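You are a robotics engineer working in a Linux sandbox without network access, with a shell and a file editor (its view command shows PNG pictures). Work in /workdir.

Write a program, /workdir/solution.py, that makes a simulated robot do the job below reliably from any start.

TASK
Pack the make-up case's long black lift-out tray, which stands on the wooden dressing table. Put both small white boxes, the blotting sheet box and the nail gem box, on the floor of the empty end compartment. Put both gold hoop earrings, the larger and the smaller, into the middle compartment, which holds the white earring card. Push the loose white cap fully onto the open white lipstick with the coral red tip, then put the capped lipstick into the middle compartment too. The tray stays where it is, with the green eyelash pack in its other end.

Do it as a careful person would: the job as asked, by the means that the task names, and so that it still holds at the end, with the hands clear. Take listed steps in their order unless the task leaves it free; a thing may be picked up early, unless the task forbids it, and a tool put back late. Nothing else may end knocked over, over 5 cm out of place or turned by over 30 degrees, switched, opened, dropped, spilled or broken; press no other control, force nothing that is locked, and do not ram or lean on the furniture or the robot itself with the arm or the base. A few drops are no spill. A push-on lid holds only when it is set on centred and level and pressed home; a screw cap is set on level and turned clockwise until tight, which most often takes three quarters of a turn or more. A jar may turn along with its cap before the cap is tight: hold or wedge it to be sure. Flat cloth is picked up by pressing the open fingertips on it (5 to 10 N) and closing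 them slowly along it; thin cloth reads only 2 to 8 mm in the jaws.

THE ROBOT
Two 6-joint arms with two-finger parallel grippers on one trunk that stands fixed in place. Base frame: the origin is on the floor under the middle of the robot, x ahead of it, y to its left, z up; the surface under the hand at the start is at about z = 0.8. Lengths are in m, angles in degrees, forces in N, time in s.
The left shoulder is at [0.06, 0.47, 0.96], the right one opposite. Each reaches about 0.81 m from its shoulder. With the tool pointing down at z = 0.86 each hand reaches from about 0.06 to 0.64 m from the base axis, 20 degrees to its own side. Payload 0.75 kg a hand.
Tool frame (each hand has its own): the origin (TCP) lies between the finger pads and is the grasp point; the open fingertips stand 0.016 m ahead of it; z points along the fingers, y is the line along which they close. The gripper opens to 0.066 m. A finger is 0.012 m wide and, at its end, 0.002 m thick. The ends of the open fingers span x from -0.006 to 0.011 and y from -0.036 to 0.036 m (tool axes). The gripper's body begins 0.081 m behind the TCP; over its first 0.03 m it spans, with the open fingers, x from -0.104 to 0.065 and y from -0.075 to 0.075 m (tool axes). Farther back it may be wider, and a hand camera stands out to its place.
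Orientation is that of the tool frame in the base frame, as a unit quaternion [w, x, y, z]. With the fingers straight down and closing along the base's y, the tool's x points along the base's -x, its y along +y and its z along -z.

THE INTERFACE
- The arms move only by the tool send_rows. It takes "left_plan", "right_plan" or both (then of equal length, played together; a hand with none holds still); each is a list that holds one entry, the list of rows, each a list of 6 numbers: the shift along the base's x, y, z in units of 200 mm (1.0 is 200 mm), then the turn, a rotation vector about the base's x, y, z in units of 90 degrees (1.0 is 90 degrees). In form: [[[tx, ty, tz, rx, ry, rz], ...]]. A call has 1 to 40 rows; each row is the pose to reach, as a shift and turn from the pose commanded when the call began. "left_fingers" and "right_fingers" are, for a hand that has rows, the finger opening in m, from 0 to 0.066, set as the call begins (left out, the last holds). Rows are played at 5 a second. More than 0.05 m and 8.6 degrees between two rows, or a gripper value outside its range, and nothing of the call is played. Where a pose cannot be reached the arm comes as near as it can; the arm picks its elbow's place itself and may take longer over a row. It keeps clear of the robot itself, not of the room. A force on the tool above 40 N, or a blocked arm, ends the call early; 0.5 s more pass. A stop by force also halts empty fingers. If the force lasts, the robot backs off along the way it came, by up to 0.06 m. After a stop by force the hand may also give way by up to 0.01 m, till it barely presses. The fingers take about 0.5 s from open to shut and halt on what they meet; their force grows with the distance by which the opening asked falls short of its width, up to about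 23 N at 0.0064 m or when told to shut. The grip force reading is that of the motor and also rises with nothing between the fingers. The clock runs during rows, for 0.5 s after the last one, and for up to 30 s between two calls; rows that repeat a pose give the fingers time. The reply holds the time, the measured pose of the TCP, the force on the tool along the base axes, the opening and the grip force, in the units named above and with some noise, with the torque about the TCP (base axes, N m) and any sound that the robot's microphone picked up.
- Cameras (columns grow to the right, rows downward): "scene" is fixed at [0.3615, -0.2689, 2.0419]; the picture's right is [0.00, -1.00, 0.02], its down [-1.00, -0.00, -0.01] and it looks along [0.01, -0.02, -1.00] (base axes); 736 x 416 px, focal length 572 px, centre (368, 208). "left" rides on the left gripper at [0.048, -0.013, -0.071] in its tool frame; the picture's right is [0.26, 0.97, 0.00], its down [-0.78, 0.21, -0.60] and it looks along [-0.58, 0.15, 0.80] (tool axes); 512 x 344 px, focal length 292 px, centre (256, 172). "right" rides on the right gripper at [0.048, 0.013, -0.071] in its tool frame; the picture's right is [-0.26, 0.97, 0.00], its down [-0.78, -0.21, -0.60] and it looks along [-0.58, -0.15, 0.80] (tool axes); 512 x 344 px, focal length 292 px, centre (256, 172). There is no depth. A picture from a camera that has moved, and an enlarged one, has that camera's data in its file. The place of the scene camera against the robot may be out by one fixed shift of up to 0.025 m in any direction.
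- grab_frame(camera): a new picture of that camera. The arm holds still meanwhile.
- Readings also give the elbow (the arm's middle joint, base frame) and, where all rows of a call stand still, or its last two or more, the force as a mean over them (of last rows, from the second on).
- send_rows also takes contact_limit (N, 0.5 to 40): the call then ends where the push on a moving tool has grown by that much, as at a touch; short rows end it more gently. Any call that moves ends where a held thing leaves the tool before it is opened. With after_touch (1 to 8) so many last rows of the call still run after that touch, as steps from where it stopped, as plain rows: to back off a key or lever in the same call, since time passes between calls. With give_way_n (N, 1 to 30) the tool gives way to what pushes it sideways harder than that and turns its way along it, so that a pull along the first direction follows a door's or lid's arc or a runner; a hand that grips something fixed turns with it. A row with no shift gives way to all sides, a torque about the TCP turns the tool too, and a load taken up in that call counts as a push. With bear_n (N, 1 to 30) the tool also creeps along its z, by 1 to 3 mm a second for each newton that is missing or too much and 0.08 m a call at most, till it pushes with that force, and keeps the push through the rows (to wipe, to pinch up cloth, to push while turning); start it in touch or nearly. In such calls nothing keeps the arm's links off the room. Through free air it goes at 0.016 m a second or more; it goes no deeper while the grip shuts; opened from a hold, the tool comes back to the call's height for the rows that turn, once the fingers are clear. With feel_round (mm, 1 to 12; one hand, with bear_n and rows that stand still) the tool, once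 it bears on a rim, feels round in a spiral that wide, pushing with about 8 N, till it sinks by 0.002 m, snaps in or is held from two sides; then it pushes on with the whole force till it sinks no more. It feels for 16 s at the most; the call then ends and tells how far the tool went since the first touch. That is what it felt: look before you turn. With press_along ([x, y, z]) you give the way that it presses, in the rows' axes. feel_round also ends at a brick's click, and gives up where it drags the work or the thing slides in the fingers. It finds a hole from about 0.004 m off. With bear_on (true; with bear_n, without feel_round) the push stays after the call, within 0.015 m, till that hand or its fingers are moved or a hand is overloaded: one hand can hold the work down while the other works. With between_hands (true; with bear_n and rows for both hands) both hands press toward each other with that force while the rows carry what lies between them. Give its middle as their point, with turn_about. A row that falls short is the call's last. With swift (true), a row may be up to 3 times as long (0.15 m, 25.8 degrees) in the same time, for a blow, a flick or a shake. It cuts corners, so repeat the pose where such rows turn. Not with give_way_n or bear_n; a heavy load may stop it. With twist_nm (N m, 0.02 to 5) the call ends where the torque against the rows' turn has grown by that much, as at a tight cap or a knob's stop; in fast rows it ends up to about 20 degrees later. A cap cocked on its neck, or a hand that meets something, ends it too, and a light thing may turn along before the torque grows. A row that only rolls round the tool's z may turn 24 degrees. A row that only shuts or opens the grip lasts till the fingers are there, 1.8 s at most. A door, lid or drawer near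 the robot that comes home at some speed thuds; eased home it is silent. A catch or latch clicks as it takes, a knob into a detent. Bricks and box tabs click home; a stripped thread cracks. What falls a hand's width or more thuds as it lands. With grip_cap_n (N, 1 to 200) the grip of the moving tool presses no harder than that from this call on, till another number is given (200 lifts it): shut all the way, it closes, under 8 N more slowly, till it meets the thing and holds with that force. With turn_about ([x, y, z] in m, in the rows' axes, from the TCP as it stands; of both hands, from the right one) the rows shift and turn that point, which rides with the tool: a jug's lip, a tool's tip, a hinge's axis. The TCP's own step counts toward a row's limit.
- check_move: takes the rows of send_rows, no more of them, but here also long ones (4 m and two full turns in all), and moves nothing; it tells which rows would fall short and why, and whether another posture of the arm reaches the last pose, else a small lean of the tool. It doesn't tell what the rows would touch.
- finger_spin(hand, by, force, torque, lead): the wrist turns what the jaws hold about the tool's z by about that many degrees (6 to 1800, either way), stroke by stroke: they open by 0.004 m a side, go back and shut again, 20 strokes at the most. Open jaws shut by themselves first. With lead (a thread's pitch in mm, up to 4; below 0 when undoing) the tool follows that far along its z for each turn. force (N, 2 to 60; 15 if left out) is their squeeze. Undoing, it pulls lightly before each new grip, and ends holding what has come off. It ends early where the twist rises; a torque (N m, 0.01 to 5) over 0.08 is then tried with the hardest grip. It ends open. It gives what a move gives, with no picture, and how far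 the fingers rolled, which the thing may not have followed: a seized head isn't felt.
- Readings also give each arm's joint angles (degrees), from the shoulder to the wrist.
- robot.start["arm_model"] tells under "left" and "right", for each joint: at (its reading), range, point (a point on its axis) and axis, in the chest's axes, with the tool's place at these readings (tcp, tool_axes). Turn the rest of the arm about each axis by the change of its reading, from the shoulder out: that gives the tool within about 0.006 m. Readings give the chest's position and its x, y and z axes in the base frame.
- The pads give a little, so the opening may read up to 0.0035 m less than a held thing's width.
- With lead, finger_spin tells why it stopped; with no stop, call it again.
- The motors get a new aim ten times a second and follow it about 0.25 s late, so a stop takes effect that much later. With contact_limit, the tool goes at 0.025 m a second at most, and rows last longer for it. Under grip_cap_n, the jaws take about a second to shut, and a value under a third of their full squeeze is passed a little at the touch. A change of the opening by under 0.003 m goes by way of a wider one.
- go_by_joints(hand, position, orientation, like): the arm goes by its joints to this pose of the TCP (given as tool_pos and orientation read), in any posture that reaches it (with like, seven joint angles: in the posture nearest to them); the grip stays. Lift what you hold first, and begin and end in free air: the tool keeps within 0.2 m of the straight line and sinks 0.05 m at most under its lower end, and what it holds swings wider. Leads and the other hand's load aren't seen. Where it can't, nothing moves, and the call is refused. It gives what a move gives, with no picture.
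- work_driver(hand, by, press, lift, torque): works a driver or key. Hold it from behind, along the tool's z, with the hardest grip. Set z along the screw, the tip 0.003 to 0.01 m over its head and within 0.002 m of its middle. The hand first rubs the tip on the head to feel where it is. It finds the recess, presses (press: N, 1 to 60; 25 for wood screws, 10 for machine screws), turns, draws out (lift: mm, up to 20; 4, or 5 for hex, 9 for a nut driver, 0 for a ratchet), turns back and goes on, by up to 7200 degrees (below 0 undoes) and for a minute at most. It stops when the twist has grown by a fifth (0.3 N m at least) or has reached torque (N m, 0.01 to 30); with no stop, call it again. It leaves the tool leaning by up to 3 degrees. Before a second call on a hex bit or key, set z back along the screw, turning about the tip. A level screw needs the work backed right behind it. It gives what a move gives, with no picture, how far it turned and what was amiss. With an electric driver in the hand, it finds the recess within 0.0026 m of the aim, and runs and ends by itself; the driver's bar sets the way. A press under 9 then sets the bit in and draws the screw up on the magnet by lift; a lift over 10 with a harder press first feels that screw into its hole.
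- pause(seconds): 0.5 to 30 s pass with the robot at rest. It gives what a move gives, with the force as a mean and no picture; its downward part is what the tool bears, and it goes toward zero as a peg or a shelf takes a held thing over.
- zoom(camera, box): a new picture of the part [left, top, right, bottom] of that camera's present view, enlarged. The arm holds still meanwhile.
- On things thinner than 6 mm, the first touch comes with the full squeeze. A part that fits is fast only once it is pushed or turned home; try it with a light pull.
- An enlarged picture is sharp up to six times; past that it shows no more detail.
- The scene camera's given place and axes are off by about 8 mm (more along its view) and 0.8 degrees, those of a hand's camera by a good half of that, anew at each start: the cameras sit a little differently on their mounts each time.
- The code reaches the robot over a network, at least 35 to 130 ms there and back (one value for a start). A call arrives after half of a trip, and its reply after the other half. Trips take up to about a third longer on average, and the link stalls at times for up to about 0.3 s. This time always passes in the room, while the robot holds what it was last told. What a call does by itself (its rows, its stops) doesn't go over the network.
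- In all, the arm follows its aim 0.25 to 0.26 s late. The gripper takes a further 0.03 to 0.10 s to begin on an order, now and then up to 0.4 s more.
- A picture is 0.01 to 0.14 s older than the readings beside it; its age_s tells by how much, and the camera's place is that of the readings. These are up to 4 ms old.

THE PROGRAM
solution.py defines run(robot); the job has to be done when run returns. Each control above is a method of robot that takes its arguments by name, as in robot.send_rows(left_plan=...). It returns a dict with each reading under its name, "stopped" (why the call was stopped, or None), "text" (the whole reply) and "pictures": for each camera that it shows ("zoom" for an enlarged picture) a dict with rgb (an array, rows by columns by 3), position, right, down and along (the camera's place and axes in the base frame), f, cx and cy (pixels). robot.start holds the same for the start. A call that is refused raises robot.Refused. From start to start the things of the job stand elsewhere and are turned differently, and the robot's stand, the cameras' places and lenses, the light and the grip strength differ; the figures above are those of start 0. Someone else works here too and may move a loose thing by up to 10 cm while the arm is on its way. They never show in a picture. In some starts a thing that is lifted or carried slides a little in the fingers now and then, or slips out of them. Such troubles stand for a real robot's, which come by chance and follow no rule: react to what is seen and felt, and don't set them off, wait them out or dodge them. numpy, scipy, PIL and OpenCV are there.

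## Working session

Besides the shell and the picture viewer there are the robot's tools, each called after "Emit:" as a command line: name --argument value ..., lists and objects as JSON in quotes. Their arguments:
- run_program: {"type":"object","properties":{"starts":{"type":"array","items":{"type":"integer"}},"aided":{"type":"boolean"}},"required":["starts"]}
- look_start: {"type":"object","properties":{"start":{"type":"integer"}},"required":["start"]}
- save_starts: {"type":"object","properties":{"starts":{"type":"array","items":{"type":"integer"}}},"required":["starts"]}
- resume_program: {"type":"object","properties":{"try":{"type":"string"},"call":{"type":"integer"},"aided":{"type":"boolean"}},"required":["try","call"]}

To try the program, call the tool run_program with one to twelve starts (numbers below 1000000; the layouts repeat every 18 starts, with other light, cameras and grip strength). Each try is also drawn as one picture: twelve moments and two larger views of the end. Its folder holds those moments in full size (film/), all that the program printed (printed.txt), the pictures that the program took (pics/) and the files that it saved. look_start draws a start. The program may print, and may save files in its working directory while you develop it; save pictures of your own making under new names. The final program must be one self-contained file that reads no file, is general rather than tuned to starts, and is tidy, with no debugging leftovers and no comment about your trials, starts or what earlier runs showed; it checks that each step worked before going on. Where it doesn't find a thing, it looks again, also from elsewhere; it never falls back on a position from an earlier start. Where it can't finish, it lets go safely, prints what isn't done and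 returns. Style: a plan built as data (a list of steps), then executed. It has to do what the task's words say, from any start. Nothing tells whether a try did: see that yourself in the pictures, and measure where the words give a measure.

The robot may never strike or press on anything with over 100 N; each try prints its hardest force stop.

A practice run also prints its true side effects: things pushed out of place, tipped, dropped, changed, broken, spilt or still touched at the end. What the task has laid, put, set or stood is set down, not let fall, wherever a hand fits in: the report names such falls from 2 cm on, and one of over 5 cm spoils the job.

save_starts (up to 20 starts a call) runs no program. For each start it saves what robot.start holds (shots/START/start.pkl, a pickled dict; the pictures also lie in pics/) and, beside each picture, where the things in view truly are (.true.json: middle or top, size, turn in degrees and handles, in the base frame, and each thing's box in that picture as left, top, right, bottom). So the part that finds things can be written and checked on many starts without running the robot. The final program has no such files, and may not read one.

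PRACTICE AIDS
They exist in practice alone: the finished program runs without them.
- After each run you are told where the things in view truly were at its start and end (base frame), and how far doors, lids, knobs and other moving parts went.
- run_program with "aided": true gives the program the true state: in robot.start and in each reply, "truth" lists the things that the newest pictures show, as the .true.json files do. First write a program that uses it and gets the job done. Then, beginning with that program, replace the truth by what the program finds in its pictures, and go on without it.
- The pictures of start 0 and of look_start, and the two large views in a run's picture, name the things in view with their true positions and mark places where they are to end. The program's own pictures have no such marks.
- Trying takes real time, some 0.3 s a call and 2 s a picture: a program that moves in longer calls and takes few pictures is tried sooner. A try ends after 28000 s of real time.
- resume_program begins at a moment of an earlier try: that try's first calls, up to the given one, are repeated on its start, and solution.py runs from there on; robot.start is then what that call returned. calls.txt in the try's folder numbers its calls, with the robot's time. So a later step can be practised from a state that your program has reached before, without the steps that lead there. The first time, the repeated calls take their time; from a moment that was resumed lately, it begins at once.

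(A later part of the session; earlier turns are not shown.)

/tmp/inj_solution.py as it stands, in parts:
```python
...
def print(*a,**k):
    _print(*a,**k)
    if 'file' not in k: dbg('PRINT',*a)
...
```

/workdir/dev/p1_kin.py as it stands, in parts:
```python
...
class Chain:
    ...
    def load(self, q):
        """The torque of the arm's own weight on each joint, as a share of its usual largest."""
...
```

```bash
cd /workdir/runs; for d in 018_start22 018_start34 018_start36 018_start39 018_start40 028_start34 028_start50 028_start44 028_start47; do echo "== $d"; grep -E "hold |held |left the tool" $d/debug.txt | sed -E 's/tyaw.*ttilt/tilt/' | cut -c1-150; done | head -220
```

```text
== 018_start22
[78 131]   hold first box 0.0484 err [-2.1  2.4  0.2] tyaw 12.0 yaw 11.7 tilt 0 vs 0
[79 134]   hold first box 0.0484 err [-2.7  2.6 -0.4] tyaw -81.0 yaw -81.4 tilt 1 vs 1
[86 143]   hold first box 0.0484 err [-2.3  2.6  0.3] tyaw -82.0 yaw -81.8 tilt 0 vs 0
[154 231]   hold second box 0.0484 err [-4.3  3.2  0.3] tyaw 117.0 yaw -63.0 tilt 1 vs 1
[155 233]   hold second box 0.0484 err [-3.3  3.   0.2] tyaw 98.0 yaw -81.4 tilt 0 vs 0
[163 243]   hold second box 0.0484 err [-3.5  3.  -0.2] tyaw 98.0 yaw -81.5 tilt 0 vs 0
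[181 267]   hold first hoop 0.0024 err [ 1.   2.3 -0.3] tyaw 180.0 yaw 15.1 tilt 0 vs 0
[182 270] STOP stopped in row 11 (right hand): the held thing left the tool; the commanded pose is now the measured one
[182 270] TROUBLE in put_in_tray stopped in row 11 (right hand): the held thing left the tool; the commanded pose is now the measured one
[182 270] PRINT While trying to put the first hoop into the middle compartment: stopped in row 11 (right hand): the held thing left the tool; the comm
[210 315]   hold first hoop 0.0024 err [-1.1  2.1 -0. ] tyaw -166.0 yaw -30.8 tilt 1 vs 2
[211 320] STOP stopped in row 20 (right hand): the held thing left the tool; the commanded pose is now the measured one
[211 320] TROUBLE in put_in_tray stopped in row 20 (right hand): the held thing left the tool; the commanded pose is now the measured one
[211 320] PRINT While trying to put the first hoop into the middle compartment: stopped in row 20 (right hand): the held thing left the tool; the comm
[236 357]   hold second hoop 0.0024 err [-1.9 -0.1 -1.1] tyaw -151.0 yaw 104.9 tilt 0 vs 0
[237 360]   hold second hoop 0.0024 err [-1.  -1.4  0. ] tyaw -157.0 yaw 98.7 tilt 1 vs 0
[244 369]   hold second hoop 0.0024 err [-1.8 -1.7 -0.9] tyaw -157.0 yaw 98.8 tilt 0 vs 1
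[266 399]   hold cap 0.02 err [-1.3  3.3  0.1] tyaw -89.0 yaw 45.4 tilt 1 vs 0
[268 400]   hold cap 0.02 err [-1.8  2.1  0.2] tyaw -105.0 yaw 29.7 tilt 0 vs 0
[269 400]   held cap 1.00/0.55 slid [0.1 0.1 0.3] [-0.3 -0.9 -0. ] open 0.02 | nominal err [-1.8  2.1  0.2] tyaw -105.0 yaw 29.7 tilt 0 vs 0
[272 406]   hold cap 0.02 err [-2.   2.4 -0. ] tyaw -105.0 yaw 29.9 tilt 1 vs 0
[273 406]   held cap 1.00/0.57 slid [-0. -0.  0.] [-0.1  0.  -0. ] open 0.02 | nominal err [-2.   2.4 -0. ] tyaw -105.0 yaw 29.9 tilt 1 vs 0
[290 428]   hold lipstick 0.0198 err [-4.5  3.3  2.5] tyaw 170.0 yaw 53.0 tilt 1 vs 1
[296 436]   hold lipstick 0.0198 err [-4.7  3.6  2.4] tyaw 171.0 yaw 53.5 tilt 1 vs 1
== 018_start34
[80 128]   hold first box 0.0483 err [-1.  -3.5  1.1] tyaw -38.0 yaw -37.9 tilt 1 vs 1
[81 131]   hold first box 0.0483 err [-7.8 -2.7 -0. ] tyaw -89.0 yaw -88.9 tilt 0 vs 0
[88 139]   hold first box 0.0483 err [-7.3 -2.9  3.8] tyaw -89.0 yaw -88.9 tilt 0 vs 0
[107 163]   hold first box 0.0483 err [-3.  -1.6 -0.9] tyaw -89.0 yaw 91.0 tilt 1 vs 0
[108 164]   hold first box 0.0483 err [-4.3 -2.6 -1.6] tyaw -89.0 yaw 91.2 tilt 1 vs 0
[116 174]   hold first box 0.0483 err [-4.3 -1.8 -0.9] tyaw -89.0 yaw 91.5 tilt 1 vs 0
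[154 226]   hold second box 0.0483 err [-0.1 -3.8  0.7] tyaw -76.0 yaw -75.7 tilt 0 vs 0
[155 228]   hold second box 0.0483 err [-3.5 -2.   6.9] tyaw -89.0 yaw -89.2 tilt 2 vs 0
[163 238]   hold second box 0.0483 err [-3.2 -2.4  6.1] tyaw -89.0 yaw -89.3 tilt 0 vs 1
[180 259]   hold second box 0.0483 err [-3.3 -2.6 -0.9] tyaw -89.0 yaw 91.2 tilt 0 vs 0
[181 261]   hold second box 0.0483 err [-4.1 -1.8 -0.4] tyaw -89.0 yaw 91.1 tilt 0 vs 0
[189 270]   hold second box 0.0483 err [-5.1 -1.7 -1.3] tyaw -89.0 yaw 90.8 tilt 0 vs 0
[207 294]   hold first hoop 0.0027 err [-6.7 -3.  -1.2] tyaw -76.0 yaw -0.0 tilt 2 vs 2
[208 297]   hold first hoop 0.0027 err [-3.1 -3.5 -0.9] tyaw -15.0 yaw 60.7 tilt 0 vs 0
[209 298] STOP stopped in row 4 (right hand): the held thing left the tool; the commanded pose is now the measured one
[215 306]   hold first hoop 0.0 err [-5.9 -3.1  2.9] tyaw -14.0 yaw 60.9 tilt 0 vs 0
[239 339]   hold second hoop 0.0027 err [-2.1 -3.2  0. ] tyaw 166.0 yaw -29.9 tilt 1 vs 1
[240 342]   hold second hoop 0.0027 err [-6.1 -1.2 -0.9] tyaw 167.0 yaw -29.1 tilt 0 vs 0
[251 355]   hold second hoop 0.0027 err [-5.9 -2.1 -1.3] tyaw 167.0 yaw -29.0 tilt 0 vs 0
[272 382]   hold cap 0.0201 err [-5.2 -2.1 -0.1] tyaw -90.0 yaw 59.8 tilt 0 vs 0
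[274 386]   hold cap 0.0201 err [-4.5 -4.3 -0.3] tyaw 30.0 yaw 180.0 tilt 1 vs 1
[275 386]   held cap 1.00/0.53 slid [-0.3  0.2  0.4] [ 0.1 -0.3  0.1] open 0.0201 | nominal err [-4.5 -4.3 -0.3] tyaw 30.0 yaw 180.0 tilt 1 vs 1
[278 391]   hold cap 0.0201 err [-5.  -4.  -1.4] tyaw 30.0 yaw -179.9 tilt 1 vs 0
[279 391]   held cap 0.94/0.53 slid [-0.2 -0.1  0.1] [-0.2  0.3 -0.1] open 0.0201 | nominal err [-5.  -4.  -1.4] tyaw 30.0 yaw -179.9 tilt 1 vs 0
[322 447]   hold cap 0.0201 err [-4.8 -2.4 -0.1] tyaw -91.0 yaw 59.9 tilt 0 vs 1
[324 451]   hold cap 0.0201 err [-4.7 -3.3 -0.1] tyaw 29.0 yaw 179.5 tilt 1 vs 1
[325 451]   held cap 1.00/0.52 slid [-0.5  0.2  0.6] [-0.3 -0.3 -0.1] open 0.0201 | nominal err [-4.7 -3.3 -0.1] tyaw 29.0 yaw 179.5 tilt 1 vs 1
[328 456]   hold cap 0.0201 err [-5.4 -4.5 -1.7] tyaw 29.0 yaw -179.9 tilt 1 vs 0
[329 456]   held cap 0.86/0.51 slid [-0.1 -0.  -0. ] [-0.3  0.3 -0. ] open 0.0201 | nominal err [-5.4 -4.5 -1.7] tyaw 29.0 yaw -179.9 tilt 1 vs 0
[344 479]   hold lipstick 0.0201 err [-3.2 -2.9  1.8] tyaw -94.0 yaw 60.8 tilt 2 vs 1
[351 487]   hold lipstick 0.0201 err [-3.2 -2.6  2.8] tyaw -94.0 yaw 60.9 tilt 1 vs 0
== 018_start36
[55 110]   hold first box 0.0483 err [ 1.2 -3.  -0.2] tyaw -116.0 yaw 63.2 tilt 0 vs 0
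[56 115]   hold first box 0.0483 err [-1.7 -3.4 -0.8] tyaw 96.0 yaw -84.9 tilt 1 vs 1
[63 123]   hold first box 0.0483 err [-2.8 -3.7 -0.5] tyaw 96.0 yaw -84.7 tilt 1 vs 0
[117 190]   hold second box 0.0483 err [ 1.6 -3.2 -0.1] tyaw -26.0 yaw -26.4 tilt 0 vs 0
[118 193]   hold second box 0.0483 err [-1.5 -3.  -1.6] tyaw -84.0 yaw -84.5 tilt 1 vs 0
[125 201]   hold second box 0.0483 err [-2.2 -3.2 -1.6] tyaw -85.0 yaw -84.9 tilt 0 vs 0
[142 224]   hold first hoop 0.0037 err [-2.1 -3.2 -1.1] tyaw 174.0 yaw -60.2 tilt 1 vs 0
[143 227]   hold first hoop 0.0037 err [ 0.1 -2.  -0.3] tyaw -106.0 yaw 20.0 tilt 0 vs 1
[150 236]   hold first hoop 0.0037 err [-0.2 -0.9 -0.6] tyaw -106.0 yaw 20.0 tilt 1 vs 0
[168 262] STOP stopped in row 8 (right hand): the held thing left the tool; the commanded pose is now the measured one
[168 262] TROUBLE in pick_up stopped in row 8 (right hand): the held thing left the tool; the commanded pose is now the measured one
[168 262] TROUBLE in put_in_tray stopped in row 8 (right hand): the held thing left the tool; the commanded pose is now the measured one
[168 262] PRINT While trying to put the second hoop into the middle compartment: stopped in row 8 (right hand): the held thing left the tool; the comm
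[191 298]   hold second hoop 0.0024 err [-1.8 -2.3 -0.8] tyaw 30.0 yaw 165.1 tilt 1 vs 1
[192 300] STOP stopped in row 8 (right hand): the held thing left the tool; the commanded pose is now the measured one
[192 300] TROUBLE in put_in_tray stopped in row 8 (right hand): the held thing left the tool; the commanded pose is now the measured one
[192 300] PRINT While trying to put the second hoop into the middle compartment: stopped in row 8 (right hand): the held thing left the tool; the comm
[214 334]   hold second hoop 0.0037 err [-0.  -0.5 -1.6] tyaw 35.0 yaw 29.8 tilt 1 vs 0
[215 336]   hold second hoop 0.0037 err [-0.3  0.3 -0.9] tyaw 26.0 yaw 21.0 tilt 0 vs 0
[222 344]   hold second hoop 0.0037 err [-1.1  0.4 -1.4] tyaw 26.0 yaw 20.5 tilt 0 vs 0
[242 370]   hold cap 0.0201 err [-1.  -1.  -0.3] tyaw -90.0 yaw -30.1 tilt 0 vs 0
[244 371]   hold cap 0.0201 err [-1.4 -0.7 -0.2] tyaw -90.0 yaw -29.8 tilt 0 vs 0
[245 371]   held cap 0.92/0.53 slid [ 0.  -0.1  0. ] [ 0.4 -0.2 -0. ] open 0.0201 | nominal err [-1.4 -0.7 -0.2] tyaw -90.0 yaw -29.8 tilt 0 vs 0
[248 376]   hold cap 0.0201 err [-1.  -1.6 -0.2] tyaw -90.0 yaw -29.7 tilt 0 vs 0
[249 376]   held cap 1.00/0.53 slid [-0.2 -0.   0.4] [0.1 0.3 0. ] open 0.0201 | nominal err [-1.  -1.6 -0.2] tyaw -90.0 yaw -29.7 tilt 0 vs 0
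[266 400]   hold lipstick 0.0201 err [-0.4 -1.1  2.4] tyaw -20.0 yaw 5.4 tilt 0 vs 0
[278 414]   hold lipstick 0.0201 err [-0.9 -1.2  2. ] tyaw -20.0 yaw 6.1 tilt 0 vs 0
== 018_start39
[75 134]   hold first box 0.0484 err [ 0.4  4.8 -0.4] tyaw 18.0 yaw 18.9 tilt 1 vs 0
[76 138]   hold first box 0.0484 err [ 7.4  4.4 -1.4] tyaw -106.0 yaw -104.6 tilt 1 vs 1
[86 151]   hold first box 0.0484 err [ 7.6  4.8 -0.9] tyaw -105.0 yaw -104.5 tilt 1 vs 0
[125 203]   hold second box 0.0484 err [-0.7  4.6  0.8] tyaw 149.0 yaw -29.8 tilt 0 vs 0
[126 206]   hold second box 0.0484 err [4.1 1.6 4.4] tyaw 75.0 yaw -104.5 tilt 2 vs 0
[133 216]   hold second box 0.0484 err [4.1 2.3 4.5] tyaw 74.0 yaw -104.8 tilt 0 vs 0
[168 268]   hold first hoop 0.0022 err [-0.2  6.9 -0.5] tyaw -91.0 yaw 135.8 tilt 1 vs 1
[169 274] STOP stopped in row 26 (left hand): the held thing left the tool; the commanded pose is now the measured one
[169 274] TROUBLE in put_in_tray stopped in row 26 (left hand): the held thing left the tool; the commanded pose is now the measured one
[169 274] PRINT While trying to put the first hoop into the middle compartment: stopped in row 26 (left hand): the held thing left the tool; the comma
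[195 311]   hold second hoop 0.0025 err [ 6.1  9.2 -1.6] tyaw 15.0 yaw 30.4 tilt 0 vs 1
[196 316]   hold second hoop 0.0025 err [ 2.9  7.  -3.2] tyaw 59.0 yaw 75.2 tilt 180 vs 1
[205 327]   hold second hoop 0.0025 err [ 3.   5.6 -2.9] tyaw 59.0 yaw 75.1 tilt 180 vs 0
[227 357]   hold cap 0.0198 err [4.9 4.4 0. ] tyaw -89.0 yaw 45.5 tilt 1 vs 0
[229 358]   hold cap 0.0198 err [5.  5.2 0. ] tyaw -105.0 yaw 29.9 tilt 1 vs 0
[230 358]   held cap 1.00/0.55 slid [ 0.5 -0.1 -1.6] [ 0.1 -0.3 -0. ] open 0.0198 | nominal err [5.  6.2 0. ] tyaw -105.0 yaw 29.9 tilt 1 vs 0
[233 364]   hold cap 0.0198 err [4.5 4.8 1.7] tyaw -104.0 yaw 30.4 tilt 1 vs 0
[234 364]   held cap 1.00/0.55 slid [-0.1 -0.1  0.1] [-0.1  0.2 -0.1] open 0.0198 | nominal err [4.5 4.8 1.7] tyaw -104.0 yaw 30.4 tilt 1 vs 0
[284 428]   hold lipstick 0.0201 err [3.8 5.4 2.5] tyaw -69.0 yaw 59.7 tilt 0 vs 0
[285 430]   hold lipstick 0.0201 err [ 4.1  6.8 -0.3] tyaw -69.0 yaw 60.1 tilt 0 vs 0
[296 446]   hold lipstick 0.0201 err [3.6 5.5 0. ] tyaw -68.0 yaw 60.6 tilt 0 vs 0
== 018_start40
[90 147]   hold first box 0.0483 err [-5.   2.6  0.3] tyaw 119.0 yaw -60.8 tilt 0 vs 0
[91 149]   hold first box 0.0483 err [-5.5  2.8 -0.9] tyaw 98.0 yaw -81.1 tilt 0 vs 0
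[98 158]   hold first box 0.0483 err [-5.   2.4 -0.6] tyaw 99.0 yaw -80.7 tilt 0 vs 0
[135 205]   hold second box 0.0483 err [-6.2  3.7  0.1] tyaw 12.0 yaw 12.3 tilt 0 vs 0
[136 208]   hold second box 0.0483 err [-4.9  4.3  3.7] tyaw -82.0 yaw -81.2 tilt 2 vs 1
[143 217]   hold second box 0.0483 err [-5.9  3.9  3.6] tyaw -82.0 yaw -81.1 tilt 0 vs 0
[161 243]   hold first hoop 0.0024 err [-3.9 -1.4  0.2] tyaw -151.0 yaw 105.0 tilt 4 vs 0
[162 247]   hold first hoop 0.0024 err [-4.3 -0.5  0.5] tyaw -157.0 yaw 98.7 tilt 4 vs 0
[169 256]   hold first hoop 0.0024 err [-4.  -1.3  0.9] tyaw -157.0 yaw 98.7 tilt 4 vs 0
[188 286]   hold second hoop 0.0024 err [-1.1  4.1 -0.9] tyaw 180.0 yaw 15.2 tilt 1 vs 0
[189 288] STOP stopped in row 6 (right hand): the held thing left the tool; the commanded pose is now the measured one
[189 288] TROUBLE in put_in_tray stopped in row 6 (right hand): the held thing left the tool; the commanded pose is now the measured one
[189 288] PRINT While trying to put the second hoop into the middle compartment: stopped in row 6 (right hand): the held thing left the tool; the comm
[216 331]   hold second hoop 0.0024 err [-2.1  3.9 -1.1] tyaw -166.0 yaw -0.6 tilt 2 vs 1
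[217 334]   hold second hoop 0.0024 err [-6.5  3.8 -1.8] tyaw -112.0 yaw 53.7 tilt 1 vs 0
[227 347]   hold second hoop 0.0024 err [-6.   3.2 -2.2] tyaw -112.0 yaw 54.0 tilt 0 vs 1
[247 371]   hold cap 0.0198 err [-2.9  2.6  0.6] tyaw -90.0 yaw 44.9 tilt 0 vs 1
[249 373]   hold cap 0.0198 err [-3.4  2.6  0. ] tyaw -120.0 yaw 15.1 tilt 1 vs 1
[250 373]   held cap 1.00/0.54 slid [ 0.1 -0.  -0.1] [ 0.  -0.8 -0.1] open 0.0198 | nominal err [-3.4  2.6  0. ] tyaw -120.0 yaw 15.1 tilt 1 vs 1
[253 379]   hold cap 0.0198 err [-3.7  2.  -0.5] tyaw -120.0 yaw 15.1 tilt 1 vs 0
[254 379]   held cap 0.98/0.54 slid [ 0.   0.  -0.3] [ 0.   0.2 -0. ] open 0.0198 | nominal err [-3.7  2.   0.5] tyaw -120.0 yaw 15.1 tilt 1 vs 0
[271 403]   hold lipstick 0.0198 err [-6.9  4.2  3.1] tyaw -174.0 yaw 53.3 tilt 1 vs 0
[280 414]   hold lipstick 0.0198 err [-6.8  3.6  2.7] tyaw -174.0 yaw 53.7 tilt 0 vs 0
== 028_start34
[87 151]   hold first box 0.0483 err [-2.8 -2.6  0.3] tilt 1 tilt 1 vs 1
[88 154]   hold first box 0.0483 err [-7.1 -2.  -0.2] tilt 0 tilt 0 vs 0
[98 166]   hold first box 0.0483 err [-7.2 -1.7 -0.7] tilt 0 tilt 0 vs 0
[117 190]   hold first box 0.0486 err [-3.2  0.5 -0.5] tilt 2 tilt 2 vs 0
[118 191]   hold first box 0.0486 err [-3.5  1.  -0.2] tilt 2 tilt 2 vs 0
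[125 200]   hold first box 0.0486 err [-3.2  1.3 -1.1] tilt 2 tilt 2 vs 0
[163 249]   hold second box 0.0483 err [-2.2 -0.   0.7] tilt 0 tilt 0 vs 0
[164 251]   hold second box 0.0483 err [-3.8  0.7 -0.5] tilt 0 tilt 0 vs 0
[175 264]   hold second box 0.0483 err [-2.6  1.1 -0.7] tilt 0 tilt 0 vs 0
[192 286]   hold second box 0.0483 err [-2.7 -0.   0.3] tilt 0 tilt 0 vs 0
[193 288]   hold second box 0.0483 err [-3.   0.7  0. ] tilt 0 tilt 0 vs 0
[201 298]   hold second box 0.0483 err [-3.6  1.5 -0.5] tilt 0 tilt 0 vs 0
[219 322]   hold first hoop 0.0024 err [-2.8 -1.4 -0.4] tilt 1 tilt 1 vs 1
[220 324]   hold first hoop 0.0024 err [-2.4  1.  -0.3] tilt 0 tilt 0 vs 0
[228 334]   hold first hoop 0.0024 err [-2.9  1.9 -0. ] tilt 0 tilt 0 vs 1
[247 360]   hold second hoop 0.0024 err [-3.5 -0.2  0.1] tilt 2 tilt 2 vs 0
[248 364] STOP stopped in row 10 (left hand): the held thing left the tool; the commanded pose is now the measured one
[248 364] TROUBLE in put_in_tray stopped in row 10 (left hand): the held thing left the tool; the commanded pose is now the measured one
[248 364] PRINT While trying to put the second hoop into the middle compartment: stopped in row 10 (left hand): the held thing left the tool; the comm
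[276 414]   hold second hoop 0.0024 err [-3.5 -0.7 -0.7] tilt 5 tilt 0 vs 6
[277 416]   hold second hoop 0.0024 err [-3.5 -0.4 -0.3] tilt 1 tilt 0 vs 1
[285 425]   hold second hoop 0.0024 err [-3.  -0.1 -0.6] tilt 1 tilt 0 vs 0
[305 451]   hold cap 0.0201 err [-3.9 -0.3  0.1] tilt 1 tilt 1 vs 0
[307 455]   hold cap 0.0201 err [-4.2 -1.2  0.6] tilt 1 tilt 1 vs 1
[308 455]   held cap 1.00/0.51 slid [-0.4 -0.   0.7] [-0.1 -0.2 -0.1] open 0.0201 | nominal err [-4.2 -1.2  0.6] tilt 1 tilt 1 vs 1
[311 460]   hold cap 0.0201 err [-4.  -1.1 -0.3] tilt 1 tilt 1 vs 0
[312 460]   held cap 0.87/0.51 slid [ 0.  -0.1 -0.2] [-0.  0. -0.] open 0.0201 | nominal err [-4.  -1.1 -0.3] tilt 1 tilt 1 vs 0
[324 479]   hold lipstick 0.0201 err [-2.9 -0.3  1.6] tilt 3 tilt 3 vs 1
[336 494]   hold lipstick 0.0201 err [-3.3  1.1  1.6] tilt 2 tilt 2 vs 0
== 028_start50
[76 149]   hold first box 0.0484 err [ 0.8 -0.9  4.5] tilt 1 tilt 1 vs 0
[77 153]   hold first box 0.0484 err [-0.8 -1.8  3.8] tilt 2 tilt 2 vs 1
[86 164]   hold first box 0.0484 err [-0.5 -1.1  3.5] tilt 0 tilt 0 vs 0
[123 212]   hold second box 0.0483 err [-0.1 -1.4  0.3] tilt 0 tilt 0 vs 0
[124 217]   hold second box 0.0483 err [-1.2 -0.7 -0.3] tilt 1 tilt 1 vs 1
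[132 227]   hold second box 0.0483 err [-0.8 -0.3 -0.3] tilt 0 tilt 0 vs 0
[173 294]   hold first hoop 0.0022 err [ 1.8 -7.6  0.2] tilt 3 tilt 3 vs 1
[175 303] STOP stopped in row 14 (left hand): the held thing left the tool; the commanded pose is now the measured one
[175 303] TROUBLE in put_in_tray stopped in row 14 (left hand): the held thing left the tool; the commanded pose is now the measured one
[175 303] PRINT While trying to put the first hoop into the middle compartment: stopped in row 14 (left hand): the held thing left the tool; the comma
[205 366] STOP stopped in row 8 (left hand): the held thing left the tool; the commanded pose is now the measured one
[205 366] TROUBLE in pick_up stopped in row 8 (left hand): the held thing left the tool; the commanded pose is now the measured one
[205 366] TROUBLE in put_in_tray stopped in row 8 (left hand): the held thing left the tool; the commanded pose is now the measured one
[205 366] PRINT While trying to put the first hoop into the middle compartment: stopped in row 8 (left hand): the held thing left the tool; the comman
[232 417]   hold first hoop 0.0022 err [ 1.9  0.3 -2. ] tilt 179 tilt 179 vs 1
[233 420]   hold first hoop 0.0022 err [ 1.  -3.  -1.1] tilt 179 tilt 179 vs 1
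[241 431]   hold first hoop 0.0022 err [ 0.9 -3.  -1.5] tilt 179 tilt 179 vs 0
[258 456]   hold second hoop 0.0041 err [-2.8 -1.4 -1.4] tilt 1 tilt 1 vs 1
[259 459]   hold second hoop 0.0041 err [-1.  -0.7 -0.6] tilt 1 tilt 180 vs 0
[270 473]   hold second hoop 0.0041 err [-1.3 -0.2 -1. ] tilt 0 tilt 180 vs 0
[290 500]   hold cap 0.02 err [-2.4  0.4  0.7] tilt 1 tilt 1 vs 1
[292 503]   hold cap 0.02 err [-3.3 -1.3 -0.4] tilt 1 tilt 1 vs 1
[293 503]   held cap 1.00/0.55 slid [-0.4 -0.1  1.8] [-0.2 -0.2 -0.1] open 0.02 | nominal err [-3.3 -1.3 -0.4] tilt 1 tilt 1 vs 1
[296 509]   hold cap 0.02 err [-2.8 -0.5 -1.9] tilt 1 tilt 1 vs 0
[297 509]   held cap 0.92/0.57 slid [-0.1 -0.   0.1] [-0.3  0.2 -0. ] open 0.02 | nominal err [-2.8 -0.5 -1.9] tilt 1 tilt 1 vs 0
[314 534]   hold lipstick 0.0197 err [-0.8  0.3  2.4] tilt 2 tilt 2 vs 1
[322 544]   hold lipstick 0.0197 err [-1.6  0.8  2.5] tilt 1 tilt 1 vs 0
== 028_start44
[93 162]   hold first box 0.0484 err [ 4.8 -5.8  0.7] tilt 1 tilt 1 vs 1
[94 166]   hold first box 0.0484 err [ 2.1 -7.2 -1. ] tilt 1 tilt 1 vs 1
[101 174]   hold first box 0.0484 err [ 2.  -6.5 -0.6] tilt 0 tilt 0 vs 0
[155 248]   hold second box 0.0484 err [ 4.5 -7.9 -0.3] tilt 0 tilt 0 vs 1
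[156 250]   hold second box 0.0484 err [ 3.3 -6.5  0.3] tilt 0 tilt 0 vs 0
[168 264]   hold second box 0.0484 err [ 3.4 -5.9  0.2] tilt 0 tilt 0 vs 0
[186 286]   hold first hoop 0.0023 err [ 4.2 -8.4 -1.3] tilt 0 tilt 0 vs 0
[187 288]   hold first hoop 0.0023 err [ 2.2 -7.  -0.8] tilt 0 tilt 0 vs 0
[194 297]   hold first hoop 0.0023 err [ 2.6 -7.5 -1.6] tilt 0 tilt 0 vs 0
[213 323]   hold second hoop 0.0023 err [-5.2 -4.  -0.9] tilt 0 tilt 0 vs 0
[214 326]   hold second hoop 0.0023 err [ 1.4 -5.4 -1.1] tilt 0 tilt 1 vs 1
[221 334]   hold second hoop 0.0023 err [ 1.6 -5.6 -0.2] tilt 0 tilt 0 vs 0
[241 360]   hold cap 0.02 err [-2.9 -3.6 -0.5] tilt 1 tilt 1 vs 1
[243 362]   hold cap 0.02 err [-4.8 -4.6  0.2] tilt 1 tilt 1 vs 0
[244 362]   held cap 0.95/0.54 slid [-1.  -0.3  0.9] [0.1 0.  0. ] open 0.02 | nominal err [-4.8 -4.6  0.2] tilt 1 tilt 1 vs 0
[247 367]   hold cap 0.02 err [-3.6 -4.2 -0.7] tilt 0 tilt 0 vs 0
[248 367]   held cap 1.00/0.54 slid [-0.  0.  0.] [-0.1  0.1 -0. ] open 0.02 | nominal err [-3.6 -4.2 -0.7] tilt 0 tilt 0 vs 0
[261 383]   hold cap 0.02 err [-3.3 -5.3 -1.3] tilt 3 tilt 3 vs 0
[262 383]   held cap 1.00/0.56 slid [ 0.1 -0.  -0.3] [-1.   3.1  0.1] open 0.02 | nominal err [-3.3 -5.3 -1.3] tilt 3 tilt 3 vs 0
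[265 389]   hold cap 0.02 err [-3.1 -4.7 -0.9] tilt 0 tilt 0 vs 0
[266 389]   held cap 0.99/0.58 slid [-0.1 -0.   0.1] [-0.2  0.2  0. ] open 0.02 | nominal err [-3.1 -4.7 -0.9] tilt 0 tilt 0 vs 0
[278 406]   hold lipstick 0.02 err [ 2.4 -3.   1.4] tilt 1 tilt 1 vs 0
[285 415]   hold lipstick 0.02 err [ 2.1 -3.8  1.4] tilt 1 tilt 1 vs 0
== 028_start47
[77 148]   hold first box 0.0484 err [ 1.1 -1.   0.5] tilt 1 tilt 1 vs 1
[78 150]   hold first box 0.0484 err [-1.9 -1.5 -0.1] tilt 0 tilt 0 vs 0
[85 159]   hold first box 0.0484 err [-2.2 -1.4  0.4] tilt 1 tilt 1 vs 1
[122 206]   hold second box 0.0482 err [ 0.4 -1.5  0.1] tilt 0 tilt 0 vs 0
[123 210]   hold second box 0.0482 err [-1.1 -2.4 -0.3] tilt 1 tilt 1 vs 1
[132 220]   hold second box 0.0482 err [-1.4 -2.6  0.1] tilt 0 tilt 0 vs 0
```

```bash
cd /workdir/runs; ls 028_start34 | grep -v '^ov_' ; ls 028_start34/film; cat 028_start34/printed.txt; sed -n 1,140p /workdir/dev/p3_see.py
```

```text
calls.txt
debug.txt
film
film.png
log.pkl
pics
printed.txt
solution.py
00_0s.png
01_21s.png
02_52s.png
03_81s.png
04_111s.png
05_141s.png
06_176s.png
07_220s.png
08_275s.png
09_343s.png
10_427s.png
11_522s.png
While trying to put the second hoop into the middle compartment: stopped in row 10 (left hand): the held thing left the tool; the commanded pose is now the measured one.
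The tray is packed.


# ----------------------------------------------------------------------------- shapes

def rectangle(size, z, count=1):
    """Points round a rectangle, `count` on each side."""
    corners = np.array([[1, 1], [-1, 1], [-1, -1], [1, -1], [1, 1]]) * np.array(size[:2]) / 2
    points = np.concatenate([np.linspace(a, b, count, endpoint=False)
                             for a, b in zip(corners, corners[1:])])
    return np.c_[points, np.full(len(points), z)]


def circle(radius, z, count=32):
    angles = np.arange(count) * 2 * np.pi / count
    return np.c_[radius * np.cos(angles), radius * np.sin(angles), np.full(count, z)]


def lathe(*profile):
    """The vertices of a round body from its radii and heights."""
    return np.concatenate([circle(radius, z) for radius, z in profile])


def across_rectangle(size, z, gap, count):
    """Pairs of points just inside and just outside a rectangle."""
    middles = rectangle(size, z, 2 * count)[1::2]
    outward = np.where(np.isclose(np.abs(middles), np.r_[size[:2], np.inf] / 2), np.sign(middles), 0)
    return np.stack([middles - gap * outward, middles + gap * outward], 1)


# A colour holds weights for the logarithms of red, green and blue. Their sum is at least one
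# higher on the thing than beside it, whatever the light and the camera's cast.
DARK = np.array([0, -0.5, -2.0])
BLACK = np.array([-2.0, -0.5, 0])
BRIGHT = np.array([0, 0, 6.0])
PALE = np.array([-4.0, 0, 6.0])
GOLD = np.array([2.0, 2.0, -4.0])
CORAL = np.array([4.0, -4.0, 0])
PINK = np.array([4.0, -8.0, 4.0])
UNSURE, ANY_CHANGE = np.zeros(3), 4.0    # where the colour is unsure, any change of it counts


@dataclass(eq=False)
class Shape:
    """How a thing looks. Its origin is the middle of its foot.

    In each row of the probes the first point has the colour and the others lack it. The solids
    are convex, and the later ones hide the earlier ones; those with a colour are looked for. The
    step and the yaws are those of a search. The slop is how far the outline may be from the
    solids', and the glare is the share of it that can't be made out.
    """
    colour: np.ndarray
    probes: np.ndarray
    solids: list
    step: float
    yaws: np.ndarray = field(default_factory=lambda: np.zeros(1))
    slop: float = 0.0002
    glare: float = 0.0

    @property
    def vertices(self):
        return np.concatenate([vertices for vertices, _ in self.solids])

    @property
    def size(self):
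        return np.abs(self.vertices).max(0) * [2, 2, 1]

    def held_at(self, pose):
        """How a white thing looks at a pose in a hand, whose shadow leaves only its outline."""
        return replace(self, solids=[(transform(pose, vertices), UNSURE)
                                     for vertices, colour in self.solids if colour is PALE])


def finger_body(opening, side, lengths):
    """A finger's four edges as the hand camera sees them, at these lengths from its end."""
    end = np.array([[-0.0047, 0.0016], [-0.0047, 0], [0.0053, 0], [0.0053, 0.0016]])
    growth = np.array([[-0.34, 0.42], [-0.34, 0.08], [0.2, 0.08], [0.2, 0.42]])
    return np.concatenate([np.c_[(end + d * growth + [0, opening / 2]) * [1, side], np.full(4, 0.0005 - d)]
                           for d in lengths])


def fingers_shape(opening):
    pairs = []
    for side, gap in itertools.product((1, -1), (0.0015, 0.004, 0.008)):
        for length, corner, outward in [(0.001, 1, [0, -side, 1]), (0.001, 2, [0, -side, 1])] + [
                (d, *way) for d in (0.001, 0.008, 0.02) for way in ((1, [-1, 0, 0]), (2, [0, -side, 0]))]:
            ring = finger_body(opening, side, [length])
            pairs += [(ring[corner] + depth * (ring.mean(0) - ring[corner]),
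                       ring[corner] + gap * np.array(outward)) for depth in (0.2, 1)]
    solids = [(finger_body(opening, side, [0, 0.03]), BLACK) for side in (1, -1)]
    return Shape(BLACK, np.array(pairs), solids, 0.003, glare=0.35)


HALF_TURN = np.arange(18) * 10 * DEG
TRAY_SHAPE = Shape(
    DARK, np.concatenate([across_rectangle(TRAY_INNER, TRAY_HEIGHT, gap, 5)
                          for gap in (0.003, 0.007, 0.014)]),
    [(rectangle(TRAY_INNER, TRAY_HEIGHT - TRIM_HEIGHT / 3, 12), DARK)],
    0.01, np.arange(36) * 5 * DEG, slop=0.0015)
CARD_SHAPE = Shape(
    BRIGHT / 3, np.concatenate([across_rectangle(CARD, CARD[2], gap, 4) for gap in (0.002, 0.005)]),
    [(rectangle(CARD, CARD[2], 3), BRIGHT / 3)], 0.003, HALF_TURN)
BOX_SHAPE = Shape(
    BRIGHT / 2, across_rectangle(BOX, BOX[2], 0.004, 4),
    [(np.r_[rectangle(BOX, 0), rectangle(BOX, BOX[2])], PALE), (rectangle(BOX, BOX[2]), BRIGHT)],
    0.004, HALF_TURN)
HOOP_SHAPE = Shape(
    GOLD, np.stack([circle(HOOP_RADIUS + gap, HOOP_WIRE / 2, 24) for gap in (0, -0.0045, 0.0045)], 1),
    [(circle(HOOP_RADIUS + side * HOOP_WIRE / 2, HOOP_WIRE / 2), 1.3 * side * GOLD) for side in (1, -1)],
    0.0018, slop=0.001, glare=0.25)
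CAP_SHAPE = Shape(
    BRIGHT / 2, np.stack([circle(CAP_RADIUS + gap, CAP_HEIGHT, 16) for gap in (-0.003, 0.003)], 1),
    [(lathe((CAP_RADIUS, 0), (CAP_RADIUS, CAP_HEIGHT)), PALE), (circle(CAP_RADIUS, CAP_HEIGHT), BRIGHT)],
    0.002)
BASE = lathe((BASE_RADIUS, 0), (BASE_RADIUS, BASE_HEIGHT))
LIPSTICK_SHAPE = Shape(
    CORAL, np.stack([circle(radius, 0.056, 12) for radius in (0.0025, 0.011)], 1),
    [(BASE, None), (lathe((SLEEVE_RADIUS, BASE_HEIGHT), (SLEEVE_RADIUS, SLEEVE_TOP)), GOLD),
     (lathe((BULLET_RADIUS, SLEEVE_TOP), (BULLET_RADIUS, BULLET_SHOULDER), (0.002, BULLET_TOP)), CORAL)],
    0.002, glare=0.1)
CAPPED_SHAPE = Shape(
    CAP_SHAPE.colour, CAP_SHAPE.probes + [0, 0, BASE_HEIGHT],
    [(BASE, None)] + [(vertices + [0, 0, BASE_HEIGHT], colour) for vertices, colour in CAP_SHAPE.solids],
    0.002, glare=0.15)


# ----------------------------------------------------------------------------- pictures

@dataclass
class Sighting:
    """A fitted pose, with the shares of the outline that were in view and that matched.

    The surprise is the distance from the expected pose, in standard deviations.
    """
    pose: np.ndarray
    covariance: np.ndarray
    in_view: float = 0.0
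    matched: float = 0.0
    surprise: float = 0.0

    @property
```

```bash
cd /workdir/runs/028_start34; ls ov_* | tr '\n' ' ' | cut -c1-2500; cat /workdir/dev/sh.py; grep -n "hoop" debug.txt | sed -n 1,60p | cut -c1-170
```

```text
ov_0009_tray.jpg ov_0013_earring_card.jpg ov_0015_earring_card.jpg ov_0017_earring_card.jpg ov_0031_tray.jpg ov_0048_tray.jpg ov_0050_first_box.jpg ov_0055_second_box.jpg ov_0057_first_hoop.jpg ov_0063_second_hoop.jpg ov_0067_cap.jpg ov_0069_lipstick.jpg ov_0072_first_box.jpg ov_0075_tray.jpg ov_0078_first_box.jpg ov_0081_first_box.jpg ov_0103_first_box.jpg ov_0106_tray.jpg ov_0108_first_box.jpg ov_0111_first_box.jpg ov_0130_first_box.jpg ov_0132_first_box.jpg ov_0134_tray.jpg ov_0138_first_box.jpg ov_0149_first_box.jpg ov_0152_second_box.jpg ov_0154_second_box.jpg ov_0157_second_box.jpg ov_0180_second_box.jpg ov_0183_second_box.jpg ov_0186_second_box.jpg ov_0206_second_box.jpg ov_0208_first_hoop.jpg ov_0210_first_hoop.jpg ov_0213_first_hoop.jpg ov_0233_first_hoop.jpg ov_0236_second_hoop.jpg ov_0238_second_hoop.jpg ov_0241_second_hoop.jpg ov_0252_first_box.jpg ov_0254_first_box.jpg ov_0256_second_box.jpg ov_0258_first_hoop.jpg ov_0266_second_hoop.jpg ov_0268_second_hoop.jpg ov_0271_second_hoop.jpg ov_0290_second_hoop.jpg ov_0292_lipstick.jpg ov_0294_cap.jpg ov_0296_cap.jpg ov_0299_cap.jpg ov_0307_lipstick.jpg ov_0308_held.jpg ov_0312_held.jpg ov_0321_lipstick.jpg ov_0323_lipstick.jpg ov_0341_lipstick.jpg ov_0343_first_box.jpg ov_0345_first_box.jpg ov_0347_second_box.jpg ov_0349_first_hoop.jpg ov_0351_second_hoop.jpg ov_0353_lipstick.jpg ov_0355_lipstick.jpg 
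import sys,cv2,glob,numpy as np
run=sys.argv[1]; cols=int(sys.argv[2]); ims=[]
for n in sys.argv[3:]:
    f=sorted(glob.glob(f'/workdir/runs/{run}/ov_{int(n):04d}_*'))
    if f: im=cv2.imread(f[-1])
    else:
        from off import logpics
        if 'P' not in globals(): P=logpics(run)
        im=P[int(n)]['rgb'][...,::-1].copy()
    im=cv2.resize(im,(480,322),interpolation=cv2.INTER_AREA); cv2.putText(im,n,(3,316),0,.5,(255,255,0),1); ims.append(im)
ims+=[ims[0]*0]*(-len(ims)%cols)
cv2.imwrite('/tmp/s.png',np.vstack([np.hstack(ims[i:i+cols]) for i in range(0,len(ims),cols)]))
63:[55 92] search first hoop
64:[55 92] search_tumbled first hoop
65:[55 92]   sightings first hoop scene [('1.32/1.00', 330.0, -304.0, 823.0)]
66:[55 92]   sightings first hoop scene [('1.12/1.00', 444.0, 211.0, 789.0)]
67:[55 92]   sightings first hoop scene [('1.32/1.00', 330.0, -305.0, 821.0)]
68:[55 92]   sightings first hoop scene []
69:[57 98]   sightings first hoop right [('1.00/1.00', 334.0, -316.0, 805.0)]
70:[57 98]   obs right first hoop OK 1.00/1.00 moved [1.8 0.5 0. ] at [ 335.6 -316.1  800. ] err [-9.4  1.9 -1.3] tyaw -78 yaw -0 ttilt 0 lean 0
71:[57 98] search second hoop
72:[57 98] search_tumbled second hoop
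73:[57 98]   sightings second hoop scene [('1.32/1.00', 330.0, -304.0, 823.0)]
74:[57 98]   sightings second hoop scene [('1.12/1.00', 444.0, 211.0, 789.0)]
75:[57 98]   sightings second hoop scene [('1.33/1.00', 330.0, -305.0, 821.0)]
76:[57 98]   sightings second hoop scene []
77:[59 102]   sightings second hoop right []
78:[63 111]   sightings second hoop left [('1.00/1.00', 444.0, 206.0, 798.0)]
79:[63 111]   obs left second hoop OK 0.98/1.00 moved [ 0.3 -1.  -0. ] at [444.6 205.3 800. ] err [-7.4 -3.7 -1.3] tyaw 162 yaw -0 ttilt 0 lean 0
227:[206 304] === STEP put the first hoop into the middle compartment
228:[206 304] search first hoop
229:[208 306]   sightings first hoop right [('1.10/1.00', 340.0, -320.0, 805.0)]
230:[208 306]   obs right first hoop OK 1.11/1.00 moved [1.8 1.4 0. ] at [ 341.7 -318.6  800. ] err [-3.3 -0.6 -1.3] tyaw -78 yaw -0 ttilt 0 lean 0
231:[208 306]   in first hoop False [-255.1  -68.6    0. ] -90.6
232:[208 306]   in first hoop False [-255.1  -68.6    0. ] -90.6
233:[208 306]   in second hoop False [ 270.8 -182.7    0. ] -90.6
234:[208 306] put_in_tray first hoop  
235:[208 306]   choose first hoop ('right', 'lean 0', array([ 23.46,  21.99, 117.45,  -0.  ,  40.56,  23.46]))
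236:[208 306] pick_up first hoop 
237:[210 311]   obs right first hoop OK 1.03/0.92 moved [ 0.1 -0.3  0. ] at [ 341.8 -318.9  800. ] err [-3.2 -0.9 -1.3] tyaw -78 yaw -0 ttilt 0 lean 0
239:[213 314]   obs right first hoop OK 1.16/0.84 moved [ 0.1 -0.1  0. ] at [ 341.8 -319.1  800. ] err [-3.2 -1.1 -1.3] tyaw -78 yaw -0 ttilt 0 lean 0
242:[219 322]   hold first hoop 0.0024 err [-2.8 -1.4 -0.4] tyaw -76 yaw -1 ttilt 1 tilt 1 vs 1
243:[220 324]   hold first hoop 0.0024 err [-2.4  1.  -0.3] tyaw -15 yaw 60 ttilt 0 tilt 0 vs 0
246:[228 334]   hold first hoop 0.0024 err [-2.9  1.9 -0. ] tyaw -14 yaw 61 ttilt 0 tilt 0 vs 1
250:[231 339] search first hoop
251:[233 341]   sightings first hoop right [('1.14/1.00', 244.0, -56.0, 810.0)]
252:[233 341]   obs right first hoop OK 1.13/1.00 moved [1.1 2.7 0. ] at [245.  -52.8 803. ] err [-4.   1.2 -1.3] tyaw -15 yaw -0 ttilt 0 lean 0
253:[233 341]   in first hoop True [11.7 25.4  3. ] -90.6
255:[233 341] === STEP put the second hoop into the middle compartment
256:[233 341] search second hoop
257:[236 346]   sightings second hoop left [('1.02/1.00', 451.0, 208.0, 798.0)]
258:[236 346]   obs left second hoop OK 1.02/1.00 moved [-0.8 -0.1  0. ] at [450.1 208.1 800. ] err [-1.9 -0.9 -1.3] tyaw 162 yaw -0 ttilt 0 lean 0
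259:[236 346]   in second hoop False [ 270.7 -182.2    0. ] -90.6
260:[236 346]   in first hoop True [11.7 25.4  3. ] -90.6
261:[236 346]   in second hoop False [ 270.7 -182.2    0. ] -90.6
262:[236 346] put_in_tray second hoop  
263:[236 346]   choose second hoop ('left', 'lean 5', array([-30.46,  42.25,  82.47,   0.05,  50.27,  -0.49]))
264:[236 346] pick_up second hoop 
265:[238 350]   obs left second hoop OK 1.15/0.66 moved [ 0.4  0.1 -0. ] at [450.4 208.2 800. ] err [-1.6 -0.8 -1.3] tyaw 162 yaw -0 ttilt 0 lean 0
267:[241 353]   obs left second hoop OK 1.12/0.75 moved [ 0.  -0.1 -0. ] at [450.5 208.2 800. ] err [-1.5 -0.8 -1.3] tyaw 162 yaw -0 ttilt 0 lean 0
270:[247 360]   hold second hoop 0.0024 err [-3.5 -0.2  0.1] tyaw 165 yaw -30 ttilt 2 tilt 2 vs 0
274:[248 364] PRINT While trying to put the second hoop into the middle compartment: stopped in row 10 (left hand): the held thing left the tool; the commanded pose is no
297:[256 377] === STEP put the first hoop into the middle compartment
298:[256 377] search first hoop
299:[258 379]   sightings first hoop right [('1.15/1.00', 247.0, -54.0, 808.0), ('1.06/1.00', 249.0, -73.0, 807.0)]
300:[258 379]   obs right first hoop OK 1.15/1.00 moved [-1.8  1.4  0. ] at [244.9 -52.2 803. ] err [-4.1  1.8 -1.3] tyaw -15 yaw 0 ttilt 0 lean 0
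301:[258 379]   in first hoop True [12.6 25.5  3. ] -90.5
303:[258 379] === STEP put the second hoop into the middle compartment
304:[258 379] search second hoop
305:[258 379] search_tumbled second hoop
306:[266 393]   obs right second hoop OK 1.19/1.00 moved [ 0.4 -0.4 -0. ] at [249.  -74.  806.8] err [-4.   1.9 -0.6] tyaw 150 yaw -120 ttilt 7 lean 6
307:[266 393]   obs left second hoop OK 1.15/1.00 moved [0.1 0.3 0.4] at [249.2 -74.2 807.1] err [-3.8  1.7 -0.2] tyaw 150 yaw -120 ttilt 7 lean 6
```

```bash
cd /workdir/dev; python sh.py 028_start34 3 75 233 241 258 290 341; python - <<'E'
import json,glob
f=sorted(glob.glob('/workdir/shots/*/pics/*scene.true.json'))[0]
d=json.load(open(f))
for t in (d if isinstance(d,list) else d.get('things',d)): print(t)
E
```

```text
{'name': 'blotting sheet box', 'centre': [0.338, -0.121, 0.811], 'size': [0.074, 0.05, 0.022], 'yaw': -26.0, 'tilt': 0, 'foot_top_z': [0.8, 0.822], 'box': [271, 195, 308, 236]}
{'name': 'lift-out tray card compartment', 'top': [0.346, -0.497, 0.803], 'size': [0.108, 0.134], 'yaw': 96.0}
{'name': 'nail gem box', 'centre': [0.465, -0.012, 0.811], 'size': [0.074, 0.05, 0.022], 'yaw': -116.0, 'tilt': 0, 'foot_top_z': [0.8, 0.822], 'box': [218, 138, 260, 174]}
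{'name': 'hoop earring', 'centre': [0.447, -0.719, 0.802], 'size': [0.062, 0.062, 0.003], 'yaw': 176.0, 'tilt': 0, 'foot_top_z': [0.8, 0.803], 'box': [552, 152, 580, 181]}
{'name': 'lift-out tray jewellery compartment', 'top': [0.334, -0.379, 0.803], 'size': [0.108, 0.134], 'yaw': 96.0}
{'name': 'hoop earring', 'centre': [0.614, -0.264, 0.802], 'size': [0.06, 0.06, 0.003], 'yaw': 33.0, 'tilt': 0, 'foot_top_z': [0.8, 0.803], 'box': [343, 75, 371, 102]}
{'name': 'lipstick', 'centre': [0.395, -0.719, 0.833], 'size': [0.02, 0.02, 0.067], 'yaw': -56.0, 'tilt': 0, 'foot_top_z': [0.8, 0.867], 'box': [560, 184, 578, 196]}
{'name': 'lift-out tray', 'centre': [0.334, -0.379, 0.826], 'size': [0.356, 0.143, 0.052], 'yaw': 96.0, 'tilt': 0, 'foot_top_z': [0.8, 0.852], 'box': [323, 175, 500, 261]}
{'name': 'earring card', 'centre': [0.306, -0.382, 0.803], 'size': [0.056, 0.066, 0.001], 'yaw': 110.0, 'tilt': 0, 'foot_top_z': [0.803, 0.804], 'box': [394, 212, 428, 249]}
{'name': 'false eyelash pack', 'centre': [0.322, -0.261, 0.812], 'size': [0.068, 0.115, 0.018], 'yaw': 98.0, 'tilt': 0, 'foot_top_z': [0.803, 0.821], 'box': [336, 195, 374, 252]}
{'name': 'straightener switch', 'centre': [0.562, 0.345, 0.82], 'handles': [[0.562, 0.345, 0.821]], 'moves': 'slides', 'axis': [0.0, -1.0, 0.0], 'now': 0.0, 'shut_open': [0.0, 0.01], 'box': [65, 106, 72, 112]}
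{'name': 'lipstick cap', 'centre': [0.32, -0.65, 0.823], 'size': [0.021, 0.021, 0.047], 'yaw': -90.0, 'tilt': 0, 'foot_top_z': [0.8, 0.847], 'box': [529, 220, 546, 230]}
{'name': 'hair straightener plug', 'centre': [0.65, 0.688, 0.95], 'size': [0.036, 0.04, 0.043], 'yaw': 0.0, 'tilt': 90, 'foot_top_z': [0.93, 0.97]}
{'name': 'hair straightener cord', 'centre': [0.629, 0.556, 0.809], 'corners': [[0.711, 0.434, 0.803], [0.706, 0.665, 0.812], [0.539, 0.662, 0.803], [0.585, 0.399, 0.82]], 'top_z': 0.92, 'box': [0, 34, 40, 125]}
{'name': 'hair straightener', 'centre': [0.578, 0.261, 0.822], 'size': [0.272, 0.047, 0.036], 'yaw': -90.0, 'tilt': 0, 'foot_top_z': [0.804, 0.84], 'box': [40, 88, 175, 113]}
{'name': 'straightener arm', 'centre': [0.585, 0.244, 0.848], 'handles': [[0.585, 0.262, 0.854]], 'moves': 'turns', 'axis': [1.0, 0.0, 0.0], 'pivot': [0.585, 0.382, 0.83], 'now': -0.0, 'shut_open': [0.0, 7.0], 'box': [54, 87, 166, 104]}
```

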